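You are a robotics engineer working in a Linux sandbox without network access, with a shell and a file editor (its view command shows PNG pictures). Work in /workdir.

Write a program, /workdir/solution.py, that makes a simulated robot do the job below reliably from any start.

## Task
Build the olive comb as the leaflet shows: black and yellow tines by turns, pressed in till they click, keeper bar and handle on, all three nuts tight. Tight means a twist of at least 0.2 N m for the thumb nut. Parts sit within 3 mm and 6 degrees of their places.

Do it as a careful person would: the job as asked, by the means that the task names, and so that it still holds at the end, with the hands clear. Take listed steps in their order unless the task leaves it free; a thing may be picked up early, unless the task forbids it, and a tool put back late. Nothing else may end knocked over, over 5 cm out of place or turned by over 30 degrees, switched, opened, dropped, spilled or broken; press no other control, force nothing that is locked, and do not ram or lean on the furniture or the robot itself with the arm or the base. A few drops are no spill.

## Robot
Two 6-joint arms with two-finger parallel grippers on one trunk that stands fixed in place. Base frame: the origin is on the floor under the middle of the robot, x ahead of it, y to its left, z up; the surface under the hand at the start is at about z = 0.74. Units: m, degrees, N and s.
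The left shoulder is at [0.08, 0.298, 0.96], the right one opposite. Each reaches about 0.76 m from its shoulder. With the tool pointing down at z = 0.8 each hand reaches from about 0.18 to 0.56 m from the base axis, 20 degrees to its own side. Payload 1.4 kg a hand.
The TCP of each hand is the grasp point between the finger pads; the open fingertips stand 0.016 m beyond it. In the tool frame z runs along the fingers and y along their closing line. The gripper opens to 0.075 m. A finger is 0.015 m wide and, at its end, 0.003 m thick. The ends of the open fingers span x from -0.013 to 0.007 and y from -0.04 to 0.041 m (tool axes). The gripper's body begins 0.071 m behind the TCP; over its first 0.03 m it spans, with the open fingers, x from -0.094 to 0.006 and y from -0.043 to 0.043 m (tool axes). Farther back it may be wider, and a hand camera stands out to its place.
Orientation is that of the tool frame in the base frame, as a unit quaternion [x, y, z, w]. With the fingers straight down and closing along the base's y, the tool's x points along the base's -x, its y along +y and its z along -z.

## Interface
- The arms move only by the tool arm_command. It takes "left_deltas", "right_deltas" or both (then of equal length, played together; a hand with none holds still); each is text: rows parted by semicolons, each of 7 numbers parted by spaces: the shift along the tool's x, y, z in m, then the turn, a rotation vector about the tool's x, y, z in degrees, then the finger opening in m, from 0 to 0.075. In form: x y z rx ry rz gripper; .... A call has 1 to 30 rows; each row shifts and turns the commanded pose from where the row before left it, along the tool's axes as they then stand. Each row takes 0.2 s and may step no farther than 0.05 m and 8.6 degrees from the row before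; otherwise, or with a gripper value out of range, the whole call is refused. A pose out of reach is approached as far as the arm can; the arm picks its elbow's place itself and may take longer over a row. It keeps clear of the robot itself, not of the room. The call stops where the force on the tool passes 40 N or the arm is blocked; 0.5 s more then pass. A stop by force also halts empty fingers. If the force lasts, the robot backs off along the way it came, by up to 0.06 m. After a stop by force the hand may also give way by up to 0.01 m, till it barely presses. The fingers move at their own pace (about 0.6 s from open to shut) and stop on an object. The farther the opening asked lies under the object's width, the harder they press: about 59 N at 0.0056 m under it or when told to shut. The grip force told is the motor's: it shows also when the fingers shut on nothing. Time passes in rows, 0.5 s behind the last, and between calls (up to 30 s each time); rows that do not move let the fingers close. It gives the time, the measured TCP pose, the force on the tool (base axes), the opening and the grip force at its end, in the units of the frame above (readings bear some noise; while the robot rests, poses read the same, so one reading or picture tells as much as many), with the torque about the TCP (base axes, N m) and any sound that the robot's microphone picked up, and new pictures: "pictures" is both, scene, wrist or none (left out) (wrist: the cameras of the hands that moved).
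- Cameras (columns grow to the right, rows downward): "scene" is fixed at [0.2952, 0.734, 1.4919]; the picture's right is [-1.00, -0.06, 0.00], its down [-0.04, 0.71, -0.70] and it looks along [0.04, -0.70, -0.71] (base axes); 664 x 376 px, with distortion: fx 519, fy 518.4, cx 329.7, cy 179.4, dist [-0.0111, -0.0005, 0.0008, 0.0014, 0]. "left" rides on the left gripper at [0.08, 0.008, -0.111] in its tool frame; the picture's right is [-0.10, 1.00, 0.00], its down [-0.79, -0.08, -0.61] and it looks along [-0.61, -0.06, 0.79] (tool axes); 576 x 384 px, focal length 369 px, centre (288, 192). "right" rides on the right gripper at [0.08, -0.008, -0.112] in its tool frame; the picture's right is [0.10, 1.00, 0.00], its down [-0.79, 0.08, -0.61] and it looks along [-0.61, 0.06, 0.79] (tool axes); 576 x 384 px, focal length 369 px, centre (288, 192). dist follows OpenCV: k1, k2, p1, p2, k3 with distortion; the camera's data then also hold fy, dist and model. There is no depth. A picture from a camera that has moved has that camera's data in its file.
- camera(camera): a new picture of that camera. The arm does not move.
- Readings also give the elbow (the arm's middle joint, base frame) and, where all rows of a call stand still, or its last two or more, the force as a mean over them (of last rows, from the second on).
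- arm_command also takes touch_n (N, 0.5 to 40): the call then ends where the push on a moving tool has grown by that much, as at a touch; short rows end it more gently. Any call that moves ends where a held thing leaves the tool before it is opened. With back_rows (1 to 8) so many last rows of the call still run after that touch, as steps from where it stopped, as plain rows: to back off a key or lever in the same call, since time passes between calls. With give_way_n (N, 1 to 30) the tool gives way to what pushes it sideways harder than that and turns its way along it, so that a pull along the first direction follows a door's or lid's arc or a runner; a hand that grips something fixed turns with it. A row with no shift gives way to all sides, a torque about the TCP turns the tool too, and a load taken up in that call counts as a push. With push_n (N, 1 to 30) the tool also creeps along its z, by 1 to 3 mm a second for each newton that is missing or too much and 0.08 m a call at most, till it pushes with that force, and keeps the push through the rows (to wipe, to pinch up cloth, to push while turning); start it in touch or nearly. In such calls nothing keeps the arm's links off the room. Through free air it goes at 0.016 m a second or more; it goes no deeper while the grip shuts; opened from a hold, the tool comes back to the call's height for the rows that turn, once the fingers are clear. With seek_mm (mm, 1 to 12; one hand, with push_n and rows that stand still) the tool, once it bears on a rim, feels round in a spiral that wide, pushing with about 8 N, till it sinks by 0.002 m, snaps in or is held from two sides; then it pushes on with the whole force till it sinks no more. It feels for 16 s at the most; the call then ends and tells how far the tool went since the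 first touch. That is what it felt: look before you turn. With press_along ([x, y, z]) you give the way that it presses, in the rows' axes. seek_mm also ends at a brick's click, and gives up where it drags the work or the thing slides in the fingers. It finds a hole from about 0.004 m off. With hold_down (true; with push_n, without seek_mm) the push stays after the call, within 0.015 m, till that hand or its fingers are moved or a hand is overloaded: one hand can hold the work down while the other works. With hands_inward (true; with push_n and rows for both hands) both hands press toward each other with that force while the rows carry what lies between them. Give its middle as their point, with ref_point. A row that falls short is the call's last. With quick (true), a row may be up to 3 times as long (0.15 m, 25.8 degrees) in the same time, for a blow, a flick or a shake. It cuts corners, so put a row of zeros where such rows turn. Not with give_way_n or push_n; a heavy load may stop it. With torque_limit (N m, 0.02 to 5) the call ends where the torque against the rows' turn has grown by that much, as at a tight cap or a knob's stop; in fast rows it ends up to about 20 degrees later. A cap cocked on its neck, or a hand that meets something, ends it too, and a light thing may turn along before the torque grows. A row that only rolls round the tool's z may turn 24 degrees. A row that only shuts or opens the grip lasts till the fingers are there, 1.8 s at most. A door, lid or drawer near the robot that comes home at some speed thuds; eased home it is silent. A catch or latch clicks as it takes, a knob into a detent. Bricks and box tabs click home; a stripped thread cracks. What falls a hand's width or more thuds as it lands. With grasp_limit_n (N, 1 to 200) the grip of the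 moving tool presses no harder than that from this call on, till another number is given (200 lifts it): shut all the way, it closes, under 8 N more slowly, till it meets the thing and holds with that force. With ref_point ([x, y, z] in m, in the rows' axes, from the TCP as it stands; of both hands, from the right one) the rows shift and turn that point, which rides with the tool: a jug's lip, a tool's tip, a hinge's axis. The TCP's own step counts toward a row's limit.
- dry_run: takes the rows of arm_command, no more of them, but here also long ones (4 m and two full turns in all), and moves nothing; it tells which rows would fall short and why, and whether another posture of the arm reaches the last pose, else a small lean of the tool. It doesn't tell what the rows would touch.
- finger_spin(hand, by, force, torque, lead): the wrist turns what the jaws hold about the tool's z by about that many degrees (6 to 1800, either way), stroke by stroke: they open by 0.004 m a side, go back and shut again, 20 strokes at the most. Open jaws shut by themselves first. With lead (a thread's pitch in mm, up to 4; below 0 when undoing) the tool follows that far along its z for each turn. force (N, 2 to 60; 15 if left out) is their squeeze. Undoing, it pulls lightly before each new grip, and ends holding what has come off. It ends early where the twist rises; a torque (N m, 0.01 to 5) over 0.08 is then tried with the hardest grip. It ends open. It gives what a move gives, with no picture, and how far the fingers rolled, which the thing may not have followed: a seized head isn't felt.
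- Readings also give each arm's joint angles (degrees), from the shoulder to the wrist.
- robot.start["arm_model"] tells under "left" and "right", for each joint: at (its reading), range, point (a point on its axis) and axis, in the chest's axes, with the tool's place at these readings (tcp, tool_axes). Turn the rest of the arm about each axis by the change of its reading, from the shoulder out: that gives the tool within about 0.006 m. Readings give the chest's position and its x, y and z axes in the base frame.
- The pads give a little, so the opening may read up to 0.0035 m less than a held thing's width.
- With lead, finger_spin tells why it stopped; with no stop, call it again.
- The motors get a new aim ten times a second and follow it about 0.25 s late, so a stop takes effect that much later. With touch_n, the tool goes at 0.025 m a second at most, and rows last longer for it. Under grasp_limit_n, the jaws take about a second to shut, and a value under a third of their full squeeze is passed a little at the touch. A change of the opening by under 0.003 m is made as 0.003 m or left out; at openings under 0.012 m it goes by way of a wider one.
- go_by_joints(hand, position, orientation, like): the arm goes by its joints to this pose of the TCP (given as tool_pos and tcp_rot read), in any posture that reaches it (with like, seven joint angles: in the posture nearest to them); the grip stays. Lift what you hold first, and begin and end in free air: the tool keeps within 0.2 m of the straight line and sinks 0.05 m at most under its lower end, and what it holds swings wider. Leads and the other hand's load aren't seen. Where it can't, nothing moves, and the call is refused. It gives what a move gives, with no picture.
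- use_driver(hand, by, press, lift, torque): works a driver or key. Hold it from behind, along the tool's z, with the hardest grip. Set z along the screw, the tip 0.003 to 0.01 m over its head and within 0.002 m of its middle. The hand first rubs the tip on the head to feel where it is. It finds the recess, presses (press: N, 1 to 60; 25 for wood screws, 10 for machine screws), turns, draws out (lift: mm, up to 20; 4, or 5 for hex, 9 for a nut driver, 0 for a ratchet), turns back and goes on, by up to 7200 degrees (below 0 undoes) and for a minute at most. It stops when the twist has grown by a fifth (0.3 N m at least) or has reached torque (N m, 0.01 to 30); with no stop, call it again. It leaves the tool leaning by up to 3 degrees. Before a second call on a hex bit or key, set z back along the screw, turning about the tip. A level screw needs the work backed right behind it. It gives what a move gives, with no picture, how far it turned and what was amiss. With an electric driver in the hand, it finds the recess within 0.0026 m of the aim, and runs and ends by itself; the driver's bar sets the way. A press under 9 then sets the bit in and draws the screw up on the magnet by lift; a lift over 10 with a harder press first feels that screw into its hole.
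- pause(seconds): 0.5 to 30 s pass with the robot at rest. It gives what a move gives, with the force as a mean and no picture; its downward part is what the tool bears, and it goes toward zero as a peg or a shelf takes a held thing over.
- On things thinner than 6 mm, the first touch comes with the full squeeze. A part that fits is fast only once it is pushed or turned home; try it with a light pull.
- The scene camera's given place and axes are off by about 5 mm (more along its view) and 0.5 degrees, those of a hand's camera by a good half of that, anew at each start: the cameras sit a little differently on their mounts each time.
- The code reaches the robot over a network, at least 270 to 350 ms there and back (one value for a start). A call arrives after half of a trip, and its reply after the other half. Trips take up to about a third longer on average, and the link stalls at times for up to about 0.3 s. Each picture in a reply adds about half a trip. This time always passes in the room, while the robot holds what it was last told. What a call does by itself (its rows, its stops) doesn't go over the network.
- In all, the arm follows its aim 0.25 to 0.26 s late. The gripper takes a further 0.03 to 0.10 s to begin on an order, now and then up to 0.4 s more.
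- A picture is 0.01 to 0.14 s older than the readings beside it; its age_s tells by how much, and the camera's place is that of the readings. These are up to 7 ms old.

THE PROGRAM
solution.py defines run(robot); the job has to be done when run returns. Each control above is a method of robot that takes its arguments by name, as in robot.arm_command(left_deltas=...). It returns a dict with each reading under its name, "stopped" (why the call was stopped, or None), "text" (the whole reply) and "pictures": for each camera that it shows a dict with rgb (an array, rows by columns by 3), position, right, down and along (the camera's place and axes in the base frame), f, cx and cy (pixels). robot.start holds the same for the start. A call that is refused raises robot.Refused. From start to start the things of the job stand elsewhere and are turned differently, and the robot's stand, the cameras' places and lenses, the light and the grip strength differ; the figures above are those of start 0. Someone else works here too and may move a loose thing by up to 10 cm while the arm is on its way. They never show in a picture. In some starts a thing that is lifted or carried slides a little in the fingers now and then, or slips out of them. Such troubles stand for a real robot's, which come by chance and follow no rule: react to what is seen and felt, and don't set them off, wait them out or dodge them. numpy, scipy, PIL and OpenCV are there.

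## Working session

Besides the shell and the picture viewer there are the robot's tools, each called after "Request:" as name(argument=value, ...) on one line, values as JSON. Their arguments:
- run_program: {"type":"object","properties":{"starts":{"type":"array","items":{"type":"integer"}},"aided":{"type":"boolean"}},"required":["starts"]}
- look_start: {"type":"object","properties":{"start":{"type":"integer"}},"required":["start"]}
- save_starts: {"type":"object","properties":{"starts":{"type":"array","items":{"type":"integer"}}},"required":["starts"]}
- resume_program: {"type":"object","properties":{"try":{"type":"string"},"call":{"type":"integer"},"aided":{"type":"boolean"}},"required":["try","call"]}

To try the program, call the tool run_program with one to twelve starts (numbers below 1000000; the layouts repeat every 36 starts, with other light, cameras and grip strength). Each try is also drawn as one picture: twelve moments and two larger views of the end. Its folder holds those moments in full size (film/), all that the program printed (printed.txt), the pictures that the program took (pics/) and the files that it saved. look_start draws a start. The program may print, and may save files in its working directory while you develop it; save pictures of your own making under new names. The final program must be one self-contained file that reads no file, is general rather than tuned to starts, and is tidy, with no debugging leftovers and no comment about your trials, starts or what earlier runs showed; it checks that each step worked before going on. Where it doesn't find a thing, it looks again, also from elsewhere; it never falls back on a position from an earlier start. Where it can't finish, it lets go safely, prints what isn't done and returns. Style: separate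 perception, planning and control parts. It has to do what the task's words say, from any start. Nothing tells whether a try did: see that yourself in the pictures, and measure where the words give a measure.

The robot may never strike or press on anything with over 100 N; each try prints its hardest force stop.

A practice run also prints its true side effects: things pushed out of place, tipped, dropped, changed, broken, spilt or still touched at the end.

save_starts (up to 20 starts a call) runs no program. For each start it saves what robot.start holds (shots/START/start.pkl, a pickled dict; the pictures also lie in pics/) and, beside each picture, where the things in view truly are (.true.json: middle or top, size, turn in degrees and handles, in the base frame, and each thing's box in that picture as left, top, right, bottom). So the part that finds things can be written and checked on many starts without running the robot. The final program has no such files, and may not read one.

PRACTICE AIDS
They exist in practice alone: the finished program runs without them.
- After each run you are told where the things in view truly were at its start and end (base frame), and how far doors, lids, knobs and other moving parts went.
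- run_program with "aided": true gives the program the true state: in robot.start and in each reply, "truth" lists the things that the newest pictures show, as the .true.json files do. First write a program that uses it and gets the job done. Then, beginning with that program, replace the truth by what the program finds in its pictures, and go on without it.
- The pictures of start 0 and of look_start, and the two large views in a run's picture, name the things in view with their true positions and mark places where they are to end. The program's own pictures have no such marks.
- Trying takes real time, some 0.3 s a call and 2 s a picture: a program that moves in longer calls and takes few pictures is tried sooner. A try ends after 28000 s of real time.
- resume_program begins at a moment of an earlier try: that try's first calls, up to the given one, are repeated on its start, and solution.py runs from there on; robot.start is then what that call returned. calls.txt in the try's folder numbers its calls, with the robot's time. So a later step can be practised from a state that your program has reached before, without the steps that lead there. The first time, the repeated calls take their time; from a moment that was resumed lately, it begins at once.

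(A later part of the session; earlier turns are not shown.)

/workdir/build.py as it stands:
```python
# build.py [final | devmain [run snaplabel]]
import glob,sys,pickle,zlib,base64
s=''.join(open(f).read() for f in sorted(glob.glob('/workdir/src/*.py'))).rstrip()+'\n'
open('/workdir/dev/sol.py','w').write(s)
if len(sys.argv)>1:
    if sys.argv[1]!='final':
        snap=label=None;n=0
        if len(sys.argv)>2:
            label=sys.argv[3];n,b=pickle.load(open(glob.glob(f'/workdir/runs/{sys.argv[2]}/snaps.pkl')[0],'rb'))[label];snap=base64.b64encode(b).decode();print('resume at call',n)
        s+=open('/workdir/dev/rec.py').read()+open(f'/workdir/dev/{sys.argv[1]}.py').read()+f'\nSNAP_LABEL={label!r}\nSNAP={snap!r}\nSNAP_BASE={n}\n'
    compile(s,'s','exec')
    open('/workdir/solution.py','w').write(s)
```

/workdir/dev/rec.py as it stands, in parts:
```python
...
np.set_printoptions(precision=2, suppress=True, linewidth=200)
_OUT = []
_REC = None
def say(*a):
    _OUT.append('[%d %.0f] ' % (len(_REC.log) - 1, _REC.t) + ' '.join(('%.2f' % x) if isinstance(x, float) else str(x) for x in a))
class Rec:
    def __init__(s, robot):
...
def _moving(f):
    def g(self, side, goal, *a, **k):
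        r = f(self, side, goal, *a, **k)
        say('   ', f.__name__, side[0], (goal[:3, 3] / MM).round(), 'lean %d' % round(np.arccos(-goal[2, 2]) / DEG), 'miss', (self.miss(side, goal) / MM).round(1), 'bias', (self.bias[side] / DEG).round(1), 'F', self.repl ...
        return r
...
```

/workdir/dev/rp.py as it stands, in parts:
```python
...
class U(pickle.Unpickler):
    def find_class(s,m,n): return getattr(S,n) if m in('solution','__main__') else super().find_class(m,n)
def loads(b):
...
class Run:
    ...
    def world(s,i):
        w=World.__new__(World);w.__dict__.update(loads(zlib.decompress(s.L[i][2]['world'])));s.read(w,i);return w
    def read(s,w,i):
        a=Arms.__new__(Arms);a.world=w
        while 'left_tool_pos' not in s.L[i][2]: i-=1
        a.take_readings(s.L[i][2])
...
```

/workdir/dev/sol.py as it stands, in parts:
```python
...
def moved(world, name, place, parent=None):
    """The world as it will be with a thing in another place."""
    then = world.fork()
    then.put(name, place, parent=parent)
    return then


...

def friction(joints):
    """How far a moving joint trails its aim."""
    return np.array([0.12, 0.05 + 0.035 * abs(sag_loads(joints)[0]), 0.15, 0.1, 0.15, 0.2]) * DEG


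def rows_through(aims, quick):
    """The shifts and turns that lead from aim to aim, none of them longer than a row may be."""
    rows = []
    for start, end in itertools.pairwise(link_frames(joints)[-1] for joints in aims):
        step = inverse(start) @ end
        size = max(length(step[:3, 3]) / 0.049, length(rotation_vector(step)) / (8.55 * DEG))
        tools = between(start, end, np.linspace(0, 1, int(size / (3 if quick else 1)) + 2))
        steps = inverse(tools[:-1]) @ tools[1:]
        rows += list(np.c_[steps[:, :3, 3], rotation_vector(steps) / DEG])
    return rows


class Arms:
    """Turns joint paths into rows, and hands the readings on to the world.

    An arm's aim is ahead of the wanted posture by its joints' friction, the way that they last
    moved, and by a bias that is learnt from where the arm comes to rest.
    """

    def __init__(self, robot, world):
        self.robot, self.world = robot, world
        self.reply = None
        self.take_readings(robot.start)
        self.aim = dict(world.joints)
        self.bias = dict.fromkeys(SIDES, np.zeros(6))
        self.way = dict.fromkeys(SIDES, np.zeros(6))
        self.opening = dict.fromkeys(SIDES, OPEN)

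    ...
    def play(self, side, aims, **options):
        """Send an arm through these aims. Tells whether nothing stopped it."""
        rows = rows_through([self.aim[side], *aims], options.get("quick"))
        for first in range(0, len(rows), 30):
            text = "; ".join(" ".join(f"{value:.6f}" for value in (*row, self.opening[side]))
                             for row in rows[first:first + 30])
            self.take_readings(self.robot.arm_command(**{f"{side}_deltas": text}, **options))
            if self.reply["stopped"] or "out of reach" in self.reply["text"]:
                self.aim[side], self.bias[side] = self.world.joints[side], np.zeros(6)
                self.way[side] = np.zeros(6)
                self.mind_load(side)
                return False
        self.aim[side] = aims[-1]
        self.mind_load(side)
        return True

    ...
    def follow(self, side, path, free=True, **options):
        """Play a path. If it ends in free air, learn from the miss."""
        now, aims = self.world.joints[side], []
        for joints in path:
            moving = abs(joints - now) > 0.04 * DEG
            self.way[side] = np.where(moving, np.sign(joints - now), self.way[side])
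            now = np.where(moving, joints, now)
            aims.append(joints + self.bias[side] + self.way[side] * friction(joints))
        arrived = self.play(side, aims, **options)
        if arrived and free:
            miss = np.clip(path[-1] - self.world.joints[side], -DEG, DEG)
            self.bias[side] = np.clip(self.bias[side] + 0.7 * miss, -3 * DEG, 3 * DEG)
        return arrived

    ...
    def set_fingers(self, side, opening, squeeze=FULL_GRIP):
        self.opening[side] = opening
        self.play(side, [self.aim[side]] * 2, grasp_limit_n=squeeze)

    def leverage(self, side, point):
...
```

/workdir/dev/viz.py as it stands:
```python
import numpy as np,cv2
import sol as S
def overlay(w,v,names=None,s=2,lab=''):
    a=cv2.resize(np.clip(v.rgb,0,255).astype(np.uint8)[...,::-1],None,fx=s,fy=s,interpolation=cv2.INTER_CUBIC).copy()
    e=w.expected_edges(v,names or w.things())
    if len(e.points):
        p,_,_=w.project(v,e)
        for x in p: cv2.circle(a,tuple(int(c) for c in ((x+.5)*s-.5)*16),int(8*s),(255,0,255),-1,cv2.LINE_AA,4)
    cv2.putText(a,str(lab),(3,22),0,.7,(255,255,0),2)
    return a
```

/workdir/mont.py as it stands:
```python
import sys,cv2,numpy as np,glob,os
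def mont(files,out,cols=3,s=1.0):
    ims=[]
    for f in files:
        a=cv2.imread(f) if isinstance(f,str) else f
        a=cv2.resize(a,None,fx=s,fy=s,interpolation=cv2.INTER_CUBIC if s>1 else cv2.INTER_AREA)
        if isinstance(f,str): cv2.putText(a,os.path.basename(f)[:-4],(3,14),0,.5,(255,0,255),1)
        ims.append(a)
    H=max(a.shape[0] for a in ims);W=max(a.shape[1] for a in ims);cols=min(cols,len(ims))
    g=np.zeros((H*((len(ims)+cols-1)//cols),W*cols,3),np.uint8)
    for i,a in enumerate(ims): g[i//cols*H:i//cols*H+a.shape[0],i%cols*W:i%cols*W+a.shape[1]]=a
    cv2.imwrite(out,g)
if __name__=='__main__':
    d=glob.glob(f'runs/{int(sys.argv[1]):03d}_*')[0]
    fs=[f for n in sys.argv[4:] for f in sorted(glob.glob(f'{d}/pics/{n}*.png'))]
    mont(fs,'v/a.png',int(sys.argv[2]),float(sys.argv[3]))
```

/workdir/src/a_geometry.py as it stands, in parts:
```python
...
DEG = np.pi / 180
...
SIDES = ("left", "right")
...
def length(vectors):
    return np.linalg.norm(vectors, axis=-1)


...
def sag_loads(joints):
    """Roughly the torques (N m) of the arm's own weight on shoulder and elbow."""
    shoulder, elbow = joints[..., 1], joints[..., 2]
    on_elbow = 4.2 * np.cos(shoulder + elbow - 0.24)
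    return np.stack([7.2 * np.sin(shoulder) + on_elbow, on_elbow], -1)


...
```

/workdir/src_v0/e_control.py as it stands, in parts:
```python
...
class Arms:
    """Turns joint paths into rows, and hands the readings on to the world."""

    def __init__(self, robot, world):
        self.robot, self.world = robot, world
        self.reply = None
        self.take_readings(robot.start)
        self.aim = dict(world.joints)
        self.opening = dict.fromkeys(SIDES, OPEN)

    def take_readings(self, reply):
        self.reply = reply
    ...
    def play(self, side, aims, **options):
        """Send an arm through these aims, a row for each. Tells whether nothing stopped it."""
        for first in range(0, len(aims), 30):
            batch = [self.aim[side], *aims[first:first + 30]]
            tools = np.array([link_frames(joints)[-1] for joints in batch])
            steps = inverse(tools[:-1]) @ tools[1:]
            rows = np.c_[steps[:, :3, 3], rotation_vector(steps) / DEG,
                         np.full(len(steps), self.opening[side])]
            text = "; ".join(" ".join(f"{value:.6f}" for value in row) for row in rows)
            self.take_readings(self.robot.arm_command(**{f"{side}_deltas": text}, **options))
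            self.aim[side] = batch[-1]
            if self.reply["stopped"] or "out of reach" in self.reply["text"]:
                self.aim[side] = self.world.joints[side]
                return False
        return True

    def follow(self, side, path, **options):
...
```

```bash
cd /workdir && grep -v "TEXT" /tmp/out.txt | cut -c1-125 | awk '/SNAP black tine 3/,/SNAP black tine 2/'; grep -v "TEXT" /tmp/out.txt | cut -c1-125 | awk '/SNAP bar/,/< lower/'
```

```text
[123 267] SNAP black tine 3
[123 267] > take black tine 3 (0 1 6)
[124 273]     travel l [456. 311. 883.] lean 14 miss [-0.5  0.6 -0.7] bias [-0.1 -0.3 -0.1  0.   0.1  0.1] F [-0.2, -0.1, 0.0
[126 277]     travel l [472. 305. 815.] lean 14 miss [-0.4  0.3 -0.3] bias [ 0.1 -0.3 -0.1  0.1 -0.1 -0.1] F [-0.2, -0.1, 0.0
[128 278] < take (left 1)
[128 278] > lower left 1 head (0.020 0.000 0) 0.0110
[129 285]     travel l [442.  85. 936.] lean 14 miss [-0.1 -1.2  4.9] bias [ 0.1  0.1 -0.1  0.1  0.1  0.1] F [-0.2, -0.1, 0.0
[131 289]     travel l [430.  64. 839.] lean 14 miss [-0.8  1.2 -3.7] bias [ 0.1 -0.2 -0.1  0.1 -0.1 -0.1] F [-0.2, -0.1, 0.0
[132 290]     glide l [430.  64. 839.] lean 14 miss [ 0.8 -1.4  4.1] bias [ 0.1  0.2 -0.1  0.1  0.1  0.1] F [-0.2, -0.1, 0.0]
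[133 292]     glide l [430.  64. 839.] lean 14 miss [-0.9  1.3 -4. ] bias [ 0.1 -0.2 -0.1  0.1 -0.1 -0.1] F [-0.2, -0.1, 0.0]
[134 293]     glide l [430.  64. 839.] lean 14 miss [ 0.8 -1.4  4. ] bias [ 0.1  0.2 -0.1  0.1  0.1  0.1] F [-0.2, -0.1, 0.0]
[135 295]     glide l [430.  64. 839.] lean 14 miss [-0.8  1.3 -4. ] bias [ 0.1 -0.2 -0.1  0.1 -0.1 -0.1] F [-0.2, -0.1, 0.0]
[136 296]     glide l [430.  64. 839.] lean 14 miss [ 0.8 -1.3  4. ] bias [ 0.1  0.2 -0.1  0.1  0.1  0.1] F [-0.2, -0.1, 0.0]
[138 298]     glide l [430.  64. 839.] lean 14 miss [-0.8  1.3 -4. ] bias [ 0.1 -0.2 -0.1  0.1 -0.1 -0.1] F [-0.2, -0.1, 0.0]
[139 300]     glide l [430.  64. 839.] lean 14 miss [ 0.8 -1.3  4. ] bias [ 0.1  0.2 -0.1  0.1  0.1  0.1] F [-0.2, -0.1, 0.0]
[140 301]     glide l [430.  64. 839.] lean 14 miss [-0.8  1.3 -4. ] bias [ 0.1 -0.2 -0.1  0.1 -0.1 -0.1] F [-0.2, -0.1, 0.0]
[141 303]     glide l [430.  64. 839.] lean 14 miss [ 0.8 -1.3  4. ] bias [ 0.1  0.2 -0.1  0.1  0.1  0.1] F [-0.2, -0.1, 0.0]
[142 304]     glide l [430.  64. 839.] lean 14 miss [-0.8  1.3 -4. ] bias [ 0.1 -0.2 -0.1  0.1 -0.1 -0.1] F [-0.2, -0.1, 0.0]
[143 307]     glide l [430.  64. 822.] lean 14 miss [-0.5 -0.5 -1.2] bias [ 0.1 -0.2 -0.1  0.1 -0.1 -0.1] F [-0.2, -0.1, 0.0]
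[143 307] < lower -0.0022
[143 307] > press left [0.43 0.06 0.76] 21
[144 310] < press True
[144 310] > let_go left 1 head (0.020 0.000 0)
[145 312] SNAP black tine 2
[185 395] SNAP bar
[185 395] > take bar (1 4 0)
[186 402]     travel l [ 200.  500. 1000.] lean 0 miss [-1.1 -0.7  1.8] bias [-0.   0.1 -0.1 -0.1 -0.1 -0.2] F [-0.2, -0.1, 0
[187 407]     travel r [ 379. -268.  823.] lean 24 miss [-1.6 -0.9 -3. ] bias [-0.1 -0.1 -0.1  0.1  0.1  0.2] F [0.8, 0.2, -0
[189 410]     travel r [ 386. -295.  759.] lean 24 miss [-1.1  0.4 -1.1] bias [ 0.1 -0.2 -0.1  0.1 -0.1 -0.1] F [0.8, 0.2, -0
[191 411]     glide r [ 386. -295.  759.] lean 24 miss [ 3.3 -0.7  3.6] bias [ 0.1  0.1  0.1 -0.   0.1  0.1] F [0.8, 0.2, -0.
[192 413]     glide r [ 386. -295.  759.] lean 24 miss [-2.7  1.  -2.8] bias [-0.  -0.2 -0.1  0.1 -0.1 -0.1] F [0.8, 0.2, -0.
[193 414]     glide r [ 386. -295.  759.] lean 24 miss [ 2.9 -0.9  3.1] bias [ 0.1  0.1  0.1 -0.   0.1  0.1] F [0.8, 0.2, -0.
[194 416]     glide r [ 386. -295.  759.] lean 24 miss [-2.8  0.9 -3. ] bias [-0.1 -0.1 -0.1  0.1 -0.1 -0.1] F [0.8, 0.2, -0.
[195 417]     glide r [ 386. -295.  759.] lean 24 miss [ 2.8 -1.   3. ] bias [ 0.1  0.1  0.1 -0.   0.1  0.1] F [0.8, 0.2, -0.
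[196 419] < take (right 4)
[196 419] > lower right 4 head (0.000 0.000 0) 0.0840
[197 426]     travel r [393.  90. 902.] lean 24 miss [-1.   0.3 -4.3] bias [-0.1 -0.2  0.1 -0.1 -0.  -0.1] F [0.8, 0.2, -0.1]
[199 429]     travel r [437.  77. 879.] lean 24 miss [-0.4 -0.6 -2.9] bias [ 0.1 -0.4 -0.1  0.1 -0.1 -0.2] F [0.8, 0.2, -0.1]
[200 430]     glide r [437.  77. 879.] lean 24 miss [1.6 0.1 7.5] bias [ 0.1  0.2  0.1 -0.   0.1  0.1] F [0.8, 0.2, -0.1] gap
[201 432]     glide r [437.  77. 879.] lean 24 miss [-1.9  0.2 -6.1] bias [-0.1 -0.2 -0.1  0.1 -0.  -0.1] F [0.8, 0.2, -0.1] 
[202 434]     glide r [437.  77. 879.] lean 24 miss [ 1.8 -0.2  6.6] bias [ 0.1  0.2  0.1 -0.   0.1  0.1] F [0.8, 0.2, -0.1] 
[203 435]     glide r [437.  77. 879.] lean 24 miss [-1.8  0.1 -6.4] bias [-0.1 -0.2 -0.1  0.1 -0.  -0.1] F [0.8, 0.2, -0.1] 
[204 437]     glide r [437.  77. 879.] lean 24 miss [ 1.8 -0.2  6.5] bias [ 0.1  0.2  0.1 -0.   0.1  0.1] F [0.8, 0.2, -0.1] 
[206 439]     glide r [437.  77. 879.] lean 24 miss [-1.8  0.1 -6.5] bias [-0.1 -0.2 -0.1  0.1 -0.  -0.1] F [0.8, 0.2, -0.1] 
[207 441]     glide r [437.  77. 879.] lean 24 miss [ 1.8 -0.2  6.5] bias [ 0.1  0.2  0.1 -0.   0.1  0.1] F [0.8, 0.2, -0.1] 
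[208 443]     glide r [437.  77. 879.] lean 24 miss [-1.8  0.1 -6.5] bias [-0.1 -0.2 -0.1  0.1 -0.  -0.1] F [0.8, 0.2, -0.1] 
[209 444]     glide r [437.  77. 879.] lean 24 miss [ 1.8 -0.2  6.5] bias [ 0.1  0.2  0.1 -0.   0.1  0.1] F [0.8, 0.2, -0.1] 
[210 446]     glide r [437.  77. 879.] lean 24 miss [-1.8  0.1 -6.5] bias [-0.1 -0.2 -0.1  0.1 -0.  -0.1] F [0.8, 0.2, -0.1] 
[211 448]     glide r [437.  77. 864.] lean 24 miss [ 1.5 -0.4  5.1] bias [-0.1 -0.2 -0.1  0.1 -0.  -0.1] F [0.8, 0.2, -0.1] 
[211 448] < lower 0.0791
```

```bash
cd /workdir && export OMP_NUM_THREADS=1 && cat > dev/ed.py <<'EOF'
def sub(f,a,b):
    import glob
    f=f if '/' in f else glob.glob(f'/workdir/src/{f}_*.py')[0]
    s=open(f).read(); assert s.count(a)==1,(f,s.count(a),a); open(f,'w').write(s.replace(a,b,1))
def cut(f,a,z,b):
    "replace from a up to (not including) z"
    import glob
    f=f if '/' in f else glob.glob(f'/workdir/src/{f}_*.py')[0]
    s=open(f).read(); assert s.count(a)==1,(f,s.count(a),a); i=s.index(a); j=s.index(z,i+len(a)) if z else len(s); open(f,'w').write(s[:i]+b+s[j:])
EOF
cd dev && python - <<'EOF'
from ed import *
cut('f','def friction(joints):','def rows_through','''class Lead:
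    """Learns how far each joint's aim has to be ahead of the posture that is wanted: by a bias that
    wanders, and by the joint's friction, the way that it last moved."""

    def __init__(self):
        self.way = np.zeros(6)
        self.terms = np.tile([0.0, 1.0], (6, 1))
        self.covariance = np.tile(np.diag([0.5 * DEG, 0.5])**2, (6, 1, 1))

    def factors(self, joints):
        friction = np.array([0.12, 0.05 + 0.035 * abs(sag_loads(joints)[0]), 0.15, 0.1, 0.15, 0.2])
        return np.c_[np.ones(6), self.way * friction * DEG]

    def aims(self, now, path):
        out = []
        for joints in path:
            moving = abs(joints - now) > 0.04 * DEG
            self.way = np.where(moving, np.sign(joints - now), self.way)
            now = np.where(moving, joints, now)
            out.append(joints + (self.terms * self.factors(joints)).sum(1))
        return out

    def doubt(self, angle):
        self.covariance[:, 0, 0] += angle**2

    def learn(self, wanted, reached):
        factors = self.factors(wanted)
        shared = np.einsum("nij,nj->ni", self.covariance, factors)
        gain = shared / ((shared * factors).sum(1, keepdims=True) + (0.08 * DEG)**2)
        self.covariance -= gain[:, :, None] * shared[:, None]
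        self.terms = np.clip(self.terms + gain * np.clip(wanted - reached, -DEG, DEG)[:, None],
                             [-3 * DEG, 0], [3 * DEG, 3])


''')
cut('f','''    """Turns joint paths into rows, and hands''','    def __init__(self, robot','''    """Turns joint paths into rows, and hands the readings on to the world."""

''')
sub('f','''        self.bias = dict.fromkeys(SIDES, np.zeros(6))
        self.way = dict.fromkeys(SIDES, np.zeros(6))
''','''        self.lead = {side: Lead() for side in SIDES}
''')
sub('f','''                self.aim[side], self.bias[side] = self.world.joints[side], np.zeros(6)
                self.way[side] = np.zeros(6)
''','''                self.aim[side] = self.world.joints[side]
                self.lead[side].terms[:, 0] = 0
                self.lead[side].doubt(0.5 * DEG)
''')
cut('f','''        now, aims = self.world.joints[side], []''','        return arrived','''        start, lead = self.world.joints[side], self.lead[side]
        lead.doubt((0.06 + 0.4 * length(path[-1] - start)) * DEG)
        arrived = self.play(side, lead.aims(start, path), **options)
        if arrived and free:
            lead.learn(path[-1], self.world.joints[side])
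''')
sub('f','''        self.opening[side] = opening
''','''        self.opening[side] = opening
        self.lead[side].doubt(0.2 * DEG)        # the load may change
''')
sub('./rec.py',"'bias', (self.bias[side] / DEG).round(1),","'bias', (self.lead[side].terms[:, 0] / DEG).round(1), self.lead[side].terms[:, 1].round(1),")
EOF
cd .. && python build.py x4 && python dev/fake2.py 20; grep -v "TEXT" /tmp/out.txt | cut -c1-110 | awk '/SNAP|TROUB|real/' | tail -14
```

```text
[124 282] SNAP black tine 2
[136 313] SNAP black tine 1
[149 345] SNAP bar
[166 386] SNAP nut 1
[178 411] SNAP turn nut 1
[272 629] SNAP snug nut 1
[274 631] SNAP nut 3
[287 667] SNAP turn nut 3
[382 888] SNAP snug nut 3
[384 890] SNAP handle
[400 929] SNAP nut 2
[414 960] SNAP turn nut 2
[509 1182] SNAP snug nut 2
[511 1184] real time 47.09 cpu 47.65 pictures 88
```

Request:
run_program(starts=[11,20,13,16], aided=true)

```text
start 11: the program ran to its end; ended at 79 s after 34 calls; force stops 0; side effects: none; picture: runs/011_start11/film.png
truly, at the start (base frame, m): comb head middle [0.423, -0.053, 0.767], turned -100.0 degrees; keeper bar middle [0.239, -0.279, 0.746], turned -103.0 degrees; comb handle middle [0.339, -0.355, 0.753], turned 169.0 degrees; long tine middle [0.497, 0.35, 0.794], turned -119.0 degrees; long tine middle [0.48, 0.318, 0.794], turned -119.0 degrees; long tine middle [0.462, 0.287, 0.794], turned -119.0 degrees; long tine middle [0.444, 0.255, 0.794], turned -119.0 degrees; long tine middle [0.427, 0.224, 0.794], turned -119.0 degrees; long tine middle [0.409, 0.193, 0.794], turned -119.0 degrees; short tine middle [0.447, 0.357, 0.783], turned -119.0 degrees; short tine middle [0.429, 0.326, 0.783], turned -119.0 degrees; short tine middle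 [0.411, 0.295, 0.783], turned -119.0 degrees; short tine middle [0.394, 0.263, 0.783], turned -119.0 degrees; short tine middle [0.376, 0.232, 0.783], turned -119.0 degrees; thumb nut middle [0.514, -0.32, 0.748], turned 20.0 degrees; thumb nut middle [0.536, -0.395, 0.748], turned 138.0 degrees
truly, at the end (base frame, m): comb head middle [0.423, -0.053, 0.767], turned -100.0 degrees; keeper bar middle [0.239, -0.279, 0.746], turned -103.0 degrees; comb handle middle [0.339, -0.355, 0.753], turned 169.0 degrees; long tine middle [0.409, 0.193, 0.794], turned -119.0 degrees; short tine middle [0.394, 0.263, 0.783], turned -119.0 degrees; short tine middle [0.376, 0.232, 0.783], turned -119.0 degrees; thumb nut middle [0.514, -0.32, 0.748], turned 20.0 degrees; thumb nut middle [0.536, -0.395, 0.748], turned 138.0 degrees; thumb nut middle [0.527, -0.456, 0.748], turned 161.0 degrees; olive comb leaflet middle [0.691, 0.0, 0.873], turned -89.0 degrees; tine board middle [0.432, 0.283, 0.748], turned -119.0 degrees
^^^^^^^^^^^^^^^^^^^^^^^^^^^^^^^^^^^^^^^^^^^^^^^^^^^^^^^^^^^^^^^^^^^^^^^^^^^^^^^^^^^^^^^^^^^^^^^^^^^
_pickle.PicklingError: Can't pickle <class '<run_path>.Lead'>: import of module '<run_path>' failed

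start 20: the program ran to its end; ended at 55 s after 26 calls; force stops 0; side effects: none; picture: runs/011_start20/film.png
truly, at the start (base frame, m): comb head middle [0.634, -0.019, 0.767], turned -86.0 degrees; keeper bar middle [0.387, -0.301, 0.746], turned -77.0 degrees; comb handle middle [0.483, -0.203, 0.753], turned -6.0 degrees; long tine middle [0.496, 0.373, 0.794], turned -109.0 degrees; long tine middle [0.484, 0.339, 0.794], turned -109.0 degrees; long tine middle [0.473, 0.305, 0.794], turned -109.0 degrees; long tine middle [0.461, 0.271, 0.794], turned -109.0 degrees; long tine middle [0.449, 0.237, 0.794], turned -109.0 degrees; long tine middle [0.438, 0.203, 0.794], turned -109.0 degrees; short tine middle [0.445, 0.371, 0.783], turned -109.0 degrees; short tine middle [0.433, 0.337, 0.783], turned -109.0 degrees; short tine middle [0.421, 0.303, 0.783], turned -109.0 degrees; short tine middle [0.41, 0.269, 0.783], turned -109.0 degrees; short tine middle [0.398, 0.235, 0.783], turned -109.0 degrees; thumb nut middle [0.597, -0.267, 0.748], turned 1.0 degrees; thumb nut middle [0.613, -0.327, 0.748], turned 144.0 degrees
truly, at the end (base frame, m): comb head middle [0.634, -0.019, 0.767], turned -86.0 degrees; keeper bar middle [0.387, -0.301, 0.746], turned -77.0 degrees; comb handle middle [0.483, -0.203, 0.753], turned -6.0 degrees; long tine middle [0.496, 0.373, 0.794], turned -109.0 degrees; long tine middle [0.484, 0.339, 0.794], turned -109.0 degrees; long tine middle [0.473, 0.305, 0.794], turned -109.0 degrees; long tine middle [0.461, 0.271, 0.794], turned -109.0 degrees; long tine middle [0.449, 0.237, 0.794], turned -109.0 degrees; long tine middle [0.438, 0.203, 0.794], turned -109.0 degrees; short tine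 middle [0.445, 0.371, 0.783], turned -109.0 degrees; short tine middle [0.433, 0.337, 0.783], turned -109.0 degrees; short tine middle [0.421, 0.303, 0.783], turned -109.0 degrees; short tine middle [0.41, 0.269, 0.783], turned -109.0 degrees; short tine middle [0.398, 0.235, 0.783], turned -109.0 degrees; thumb nut middle [0.597, -0.267, 0.748], turned 1.0 degrees; thumb nut middle [0.613, -0.327, 0.748], turned 144.0 degrees
^^^^^^^^^^^^^^^^^^^^^^^^^^^^^^^^^^^^^^^^^^^^^^^^^^^^^^^^^^^^^^^^^^^^^^^^^^^^^^^^^^^^^^^^^^^^^^^^^^^
_pickle.PicklingError: Can't pickle <class '<run_path>.Lead'>: import of module '<run_path>' failed

start 13: the program ran to its end; ended at 137 s after 59 calls; force stops 0; side effects: none; picture: runs/011_start13/film.png
truly, at the start (base frame, m): comb head middle [0.547, -0.166, 0.767], turned -86.0 degrees; keeper bar middle [0.306, -0.369, 0.746], turned -74.0 degrees; comb handle middle [0.39, -0.338, 0.753], turned 0.0 degrees; long tine middle [0.425, 0.308, 0.794], turned -101.0 degrees; long tine middle [0.418, 0.273, 0.794], turned -101.0 degrees; long tine middle [0.411, 0.237, 0.794], turned -101.0 degrees; long tine middle [0.404, 0.202, 0.794], turned -101.0 degrees; long tine middle [0.398, 0.167, 0.794], turned -101.0 degrees; long tine middle [0.391, 0.131, 0.794], turned -101.0 degrees; short tine middle [0.374, 0.299, 0.783], turned -101.0 degrees; short tine middle [0.367, 0.264, 0.783], turned -101.0 degrees; short tine middle [0.361, 0.229, 0.783], turned -101.0 degrees; short tine middle [0.354, 0.193, 0.783], turned -101.0 degrees; short tine middle [0.347, 0.158, 0.783], turned -101.0 degrees; thumb nut middle [0.45, -0.396, 0.748], turned 12.0 degrees; thumb nut middle [0.446, -0.303, 0.748], turned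 14.0 degrees
truly, at the end (base frame, m): comb head middle [0.547, -0.166, 0.767], turned -86.0 degrees; keeper bar middle [0.306, -0.369, 0.746], turned -74.0 degrees; comb handle middle [0.39, -0.338, 0.753], turned 0.0 degrees; long tine middle [0.425, 0.308, 0.794], turned -101.0 degrees; long tine middle [0.418, 0.273, 0.794], turned -101.0 degrees; long tine middle [0.411, 0.237, 0.794], turned -101.0 degrees; long tine middle [0.404, 0.202, 0.794], turned -101.0 degrees; long tine middle [0.398, 0.167, 0.794], turned -101.0 degrees; long tine middle [0.391, 0.131, 0.794], turned -101.0 degrees; short tine middle [0.374, 0.299, 0.783], turned -101.0 degrees; short tine middle [0.367, 0.264, 0.783], turned -101.0 degrees; short tine middle [0.361, 0.229, 0.783], turned -101.0 degrees; short tine middle [0.354, 0.193, 0.783], turned -101.0 degrees; short tine middle [0.347, 0.158, 0.783], turned -101.0 degrees; thumb nut middle [0.45, -0.396, 0.748], turned 12.0 degrees; thumb nut middle [0.446, -0.303, 0.748], turned 14.0 degrees
^^^^^^^^^^^^^^^^^^^^^^^^^^^^^^^^^^^^^^^^^^^^^^^^^^^^^^^^^^^^^^^^^^^^^^^^^^^^^^^^^^^^^^^^^^^^^^^^^^^
_pickle.PicklingError: Can't pickle <class '<run_path>.Lead'>: import of module '<run_path>' failed

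start 16: the program ran to its end; ended at 84 s after 42 calls; force stops 0; side effects: none; picture: runs/011_start16/film.png
truly, at the start (base frame, m): comb head middle [0.546, -0.036, 0.767], turned 83.0 degrees; keeper bar middle [0.341, -0.186, 0.746], turned -68.0 degrees; comb handle middle [0.44, -0.288, 0.753], turned 0.0 degrees; long tine middle [0.42, 0.362, 0.794], turned -68.0 degrees; long tine middle [0.433, 0.328, 0.794], turned -68.0 degrees; long tine middle [0.447, 0.295, 0.794], turned -68.0 degrees; long tine middle [0.46, 0.262, 0.794], turned -68.0 degrees; long tine middle [0.473, 0.228, 0.794], turned -68.0 degrees; long tine middle [0.487, 0.195, 0.794], turned -68.0 degrees; short tine middle [0.382, 0.327, 0.783], turned -68.0 degrees; short tine middle [0.395, 0.294, 0.783], turned -68.0 degrees; short tine middle [0.409, 0.26, 0.783], turned -68.0 degrees; short tine middle [0.422, 0.227, 0.783], turned -68.0 degrees; short tine middle [0.436, 0.194, 0.783], turned -68.0 degrees; thumb nut middle [0.52, -0.308, 0.748], turned -169.0 degrees; thumb nut middle [0.517, -0.428, 0.748], turned 120.0 degrees
truly, at the end (base frame, m): comb head middle [0.546, -0.036, 0.767], turned 83.0 degrees; keeper bar middle [0.341, -0.186, 0.746], turned -68.0 degrees; comb handle middle [0.44, -0.288, 0.753], turned 0.0 degrees; long tine middle [0.42, 0.362, 0.794], turned -68.0 degrees; long tine middle [0.433, 0.328, 0.794], turned -68.0 degrees; long tine middle [0.447, 0.295, 0.794], turned -68.0 degrees; long tine middle [0.46, 0.262, 0.794], turned -68.0 degrees; long tine middle [0.473, 0.228, 0.794], turned -68.0 degrees; long tine middle [0.487, 0.195, 0.794], turned -68.0 degrees; short tine middle [0.382, 0.327, 0.783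], turned -68.0 degrees; short tine middle [0.395, 0.294, 0.783], turned -68.0 degrees; short tine middle [0.409, 0.26, 0.783], turned -68.0 degrees; short tine middle [0.422, 0.227, 0.783], turned -68.0 degrees; short tine middle [0.436, 0.194, 0.783], turned -68.0 degrees; thumb nut middle [0.52, -0.308, 0.748], turned -169.0 degrees; thumb nut middle [0.517, -0.428, 0.748], turned 120.0 degrees
^^^^^^^^^^^^^^^^^^^^^^^^^^^^^^^^^^^^^^^^^^^^^^^^^^^^^^^^^^^^^^^^^^^^^^^^^^^^^^^^^^^^^^^^^^^^^^^^^^^
_pickle.PicklingError: Can't pickle <class '<run_path>.Lead'>: import of module '<run_path>' failed
```

```bash
cd /workdir && cd dev && python - <<'EOF'
from ed import *
sub('./rec.py',"_OUT = []\n","""_OUT = []
import sys as _sys, types as _types
_m = _sys.modules['solx'] = _types.ModuleType('solx')
for _c in (Lead, Step): _c.__module__ = 'solx'; setattr(_m, _c.__name__, _c)
""")
sub('./rp.py',"m in('solution','__main__')","m in('solution','__main__','solx')")
EOF
cd ..; for s in 20 13 16; do echo == $s; grep -v "^ \|^$" runs/011_start$s/out.txt | grep -v travel | cut -c1-150 | head -32; done; grep travel runs/011_start11/out.txt | cut -c1-190
```

```text
== 20
[9 19]   recognise right head True 357/419 [26.2 14.7  0. ] [-0.   0.  -4.1] arm [ 3.6 -1.7  2.1]
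[11 23]   recognise right bar True 295/295 [ 386.7 -305.7  740. ] [ -0.    0.  102.9] arm [-0.1 -0.4 -0.9]
[13 27]   recognise right handle True 82/93 [ 482.3 -207.3  740. ] [-0.   0.  -6.4] arm [-0.6 -0.1  0.2]
[15 30]   recognise right nut 1 True 26/26 [ 613.7 -333.1  740. ] [0. 0. 0.] arm [ 0.  -0.  -0.1]
[17 32]   recognise right nut 2 True 28/30 [ 539.5 -359.3  740. ] [0. 0. 0.] arm [ 0.1 -0.  -0. ]
[19 35]   recognise right nut 3 True 28/30 [ 599.1 -270.   740. ] [-0.  0. -0.] arm [ 0.  -0.1 -0. ]
[22 44]   recognise left rack True 459/470 [446.3 296.  740. ] [  -0.     0.  -109.4] arm [3.6 0.9 0.7]
[24 49]   track left rack True 362/370 [-0.3  1.6 -0. ] [ 0.   0.  -0.3] arm [ 2.3 -0.1 -1.7]
[26 54]   track left rack True 524/565 [-0.  0. -0.] [-0.   0.   0.1] arm [-0.5 -0.7  0.4]
[26 54] Traceback (most recent call last):
_pickle.PicklingError: Can't pickle <class '<run_path>.Lead'>: import of module '<run_path>' failed
[26 54] real time 52.58 cpu 8.98 pictures 15
== 13
[9 20]   recognise right head True 476/553 [-10.8   5.9  -0. ] [0.  0.  0.7] arm [-3.7 -2.9  0.2]
[11 22]   track right head True 519/592 [ 0.4 -0.2  0. ] [-0.  -0.  -0.1] arm [-0.3  0.   0.2]
[27 62]   recognise right bar True 256/257 [ 298.6 -369.5  740. ] [ -0.   -0.  -74.1] arm [-0.4 -0.3 -1.1]
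[29 66]   recognise right handle True 77/89 [ 380.1 -338.8  740. ] [-0.   0.   0.3] arm [-0.6  0.5  0.3]
[31 69]   recognise right nut 1 True 30/30 [ 537.4 -492.3  740. ] [0. 0. 0.] arm [0.  0.  0.1]
[33 72]   recognise right nut 2 True 28/30 [ 443.3 -397.6  740. ] [ 0. -0.  0.] arm [0.  0.  0.1]
[35 75]   recognise right nut 3 True 27/30 [ 440.  -304.9  740. ] [ 0. -0.  0.] arm [-0.  0.  0.]
[55 126]   recognise left rack True 469/485 [391.4 226.6 740. ] [  -0.     0.  -102.7] arm [8.4 2.6 0.2]
[57 131]   track left rack True 516/561 [-0.2  2.3 -0. ] [ 0.  -0.   1.6] arm [ 1.6 -2.4  0. ]
[59 136]   track left rack True 537/569 [ 1.4  1.7 -0. ] [0.  0.  0.6] arm [-0.2 -2.4  0. ]
[59 136] Traceback (most recent call last):
_pickle.PicklingError: Can't pickle <class '<run_path>.Lead'>: import of module '<run_path>' failed
[59 136] real time 133.72 cpu 29.12 pictures 32
== 16
[9 19]   recognise right head True 394/431 [ -1.4 -12.4   0. ] [ 0.  -0.  -2.7] arm [ 8.  -1.5  1.1]
[11 22]   track right head True 429/472 [ 1.7 -0.6 -0. ] [-0.  -0.   0.6] arm [ 1.3  0.3 -0.3]
[13 27]   recognise right bar False [0. 0. 0.] [0. 0. 0.] arm [0. 0. 0.]
[15 28]   recognise right bar True 245/245 [ 349.1 -193.5  740. ] [ -0.    0.  111.2] arm [ 0.3 -0.3  0.6]
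[17 34]   recognise right handle False [0. 0. 0.] [0. 0. 0.] arm [0. 0. 0.]
[19 36]   recognise right handle False 10/30 [0. 0. 0.] [0. 0. 0.] arm [0. 0. 0.]
[23 44]   recognise right handle False [0. 0. 0.] [0. 0. 0.] arm [0. 0. 0.]
[25 47]   recognise right handle False [0. 0. 0.] [0. 0. 0.] arm [0. 0. 0.]
[29 54]   recognise right handle True 82/96 [ 447.  -295.6  740. ] [-0.   0.  -0.6] arm [-0.3  0.5  1.3]
[31 58]   recognise right nut 1 True 27/30 [ 546.1 -550.5  740. ] [-0.  0. -0.] arm [-0.  -0.  -0.3]
[33 61]   recognise right nut 2 True 30/30 [ 526.1 -437.6  740. ] [ 0. -0. -0.] arm [ 0.   0.  -0.1]
[35 64]   recognise right nut 3 True 29/30 [ 528.7 -315.2  740. ] [0. 0. 0.] arm [ 0.  0. -0.]
[38 73]   recognise left rack True 458/468 [420.5 270.6 740. ] [  0.   -0.  -66.8] arm [-7.1  1.2  1.8]
[40 78]   track left rack True 504/563 [ 0.4  0.7 -0. ] [-0.  -0.  -0.1] arm [-2.4  0.6 -0.8]
[42 83]   track left rack True 372/400 [-2.9  1.9 -0. ] [ 0.   0.  -1.6] arm [-1.4  3.3 -0.3]
[42 83] Traceback (most recent call last):
_pickle.PicklingError: Can't pickle <class '<run_path>.Lead'>: import of module '<run_path>' failed
[42 83] real time 80.74 cpu 12.98 pictures 23
[1 3]     travel l [350. 300. 970.] lean 0 miss [-0.4 -1.4 -1. ] bias [ 0.2  0.1 -0.3  0.2  0.3  0. ] [1. 1. 1. 1. 1. 1.] F [-4.1, 0.5, -2.6] gap 75.1
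[3 7]     travel l [ 200.  500. 1000.] lean 0 miss [-1.3  0.9  0.4] bias [ 0.   0.1 -0.3  0.2 -0.2 -0.1] [1.  1.  1.  1.  0.8 1. ] F [1.8, 1.3, -0.2] gap 75.1
[4 10]     travel r [ 350. -300.  970.] lean 0 miss [-0.  -1.  -0.9] bias [ 0.  -0.  -0.1  0.1  0.1 -0. ] [1. 1. 1. 1. 1. 1.] F [-2.8, -0.8, -1.7] gap 75.1
[6 14]     travel r [ 200. -500. 1000.] lean 0 miss [2.4 0.7 0.4] bias [-0.1  0.1 -0.1  0.3 -0.2 -0. ] [1.  0.9 1.  1.  1.  1. ] F [1.8, -0.8, 1.5] gap 75.1
[8 20]     travel r [386. -87. 933.] lean 12 miss [ 1.9 -2.5 -0.8] bias [ 0.  -0.4  0.3 -0.1  0.2  0. ] [1.1 0.9 1.  1.  1.  1. ] F [-1.1, -1.7, -0.5] gap 75.1
[10 24]     travel r [ 437. -119.  899.] lean 12 miss [-1.5  1.   1. ] bias [-0.   0.1 -0.2  0.2  0.2  0. ] [1.1 0.9 1.  1.  1.  1. ] F [-2.4, -0.7, -0.4] gap 75.1
[12 29]     travel r [384. -41. 899.] lean 12 miss [ 0.3 -0.6 -0.7] bias [-0.1 -0.  -0.1  0.1  0.2  0.3] [1.1 0.9 1.  1.  1.  1. ] F [8.1, 5.7, 2.0] gap 75.1
[14 36]     travel r [ 200. -500. 1000.] lean 0 miss [ 0.8 -0.3  1.1] bias [ 0.1 -0.1  0.2 -0.  -0.1 -0.2] [1.1 0.9 1.  1.  0.9 0.9] F [2.2, -2.5, 2.4] gap 75.1
[16 41]     travel r [ 234. -288.  950.] lean 12 miss [ 0.1 -1.3 -0.7] bias [ 0.2  0.1 -0.1  0.3  0.  -0.1] [1.1 0.9 1.  1.  0.9 0.9] F [3.3, 0.3, -1.2] gap 75.1
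[18 46]     travel r [ 530. -216. 1012.] lean 36 miss [ 0.2  1.2 -0.5] bias [ 0.2 -0.3  0.5 -0.2 -0.1  0.1] [1.1 0.8 0.8 1.  0.9 0.8] F [-9.0, -1.4, -5.3] gap 75.1
[20 50]     travel r [ 445. -418.  933.] lean 12 miss [ 0.5  1.9 -0. ] bias [ 0.  -0.1  0.2  0.1  0.  -0.1] [1.2 0.8 0.6 1.1 0.9 0.9] F [-0.2, 0.1, 1.7] gap 75.1
[22 52]     travel r [ 445. -418.  933.] lean 12 miss [-0.7  0.7 -0.5] bias [ 0.   0.  -0.1  0.2 -0.1  0.1] [1.2 0.8 1.3 1.2 0.7 0.8] F [-9.8, 4.8, -3.5] gap 75.1
[24 54]     travel r [ 445. -418.  933.] lean 12 miss [ 0.6 -1.   0.5] bias [ 0.  -0.1  0.1  0.1  0.  -0. ] [1.2 0.8 1.  1.2 0.6 0.5] F [-3.5, 1.3, -0.8] gap 75.1
[26 60]     travel r [ 200. -500. 1000.] lean 0 miss [-1.7  0.5 -2.6] bias [ 0.2 -0.2 -0.4  0.3  0.  -0.2] [1.2 0.8 1.  1.2 0.6 0.6] F [2.9, -1.5, 2.2] gap 75.1
[27 63]     travel l [386. 300. 946.] lean 0 miss [-0.3 -0.2  1.8] bias [ 0.1  0.   0.2 -0.4 -0.   0. ] [0.9 1.  0.8 1.1 0.7 1. ] F [1.5, 1.2, 0.7] gap 75.1
[29 68]     travel l [384. 240. 899.] lean 12 miss [ 0.2  0.5 -1.6] bias [-0.1  0.1 -0.3  0.3  0.2 -0. ] [0.9 0.9 0.7 1.1 0.8 0.9] F [5.1, 0.0, 1.4] gap 75.1
[31 73]     travel l [392. 333. 899.] lean 12 miss [-1.8 -0.9 -0.9] bias [-0.1  0.1 -0.4  0.   0.  -0.1] [0.9 0.9 0.7 1.1 0.8 0.9] F [0.6, -0.8, 0.6] gap 75.1
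[33 78]     travel l [396. -13. 899.] lean 12 miss [0.1 0.4 0.9] bias [-0.   0.3 -0.5  0.1  0.3  0. ] [0.9 0.9 0.7 1.1 0.8 1. ] F [-1.8, 3.5, -1.0] gap 75.1
```

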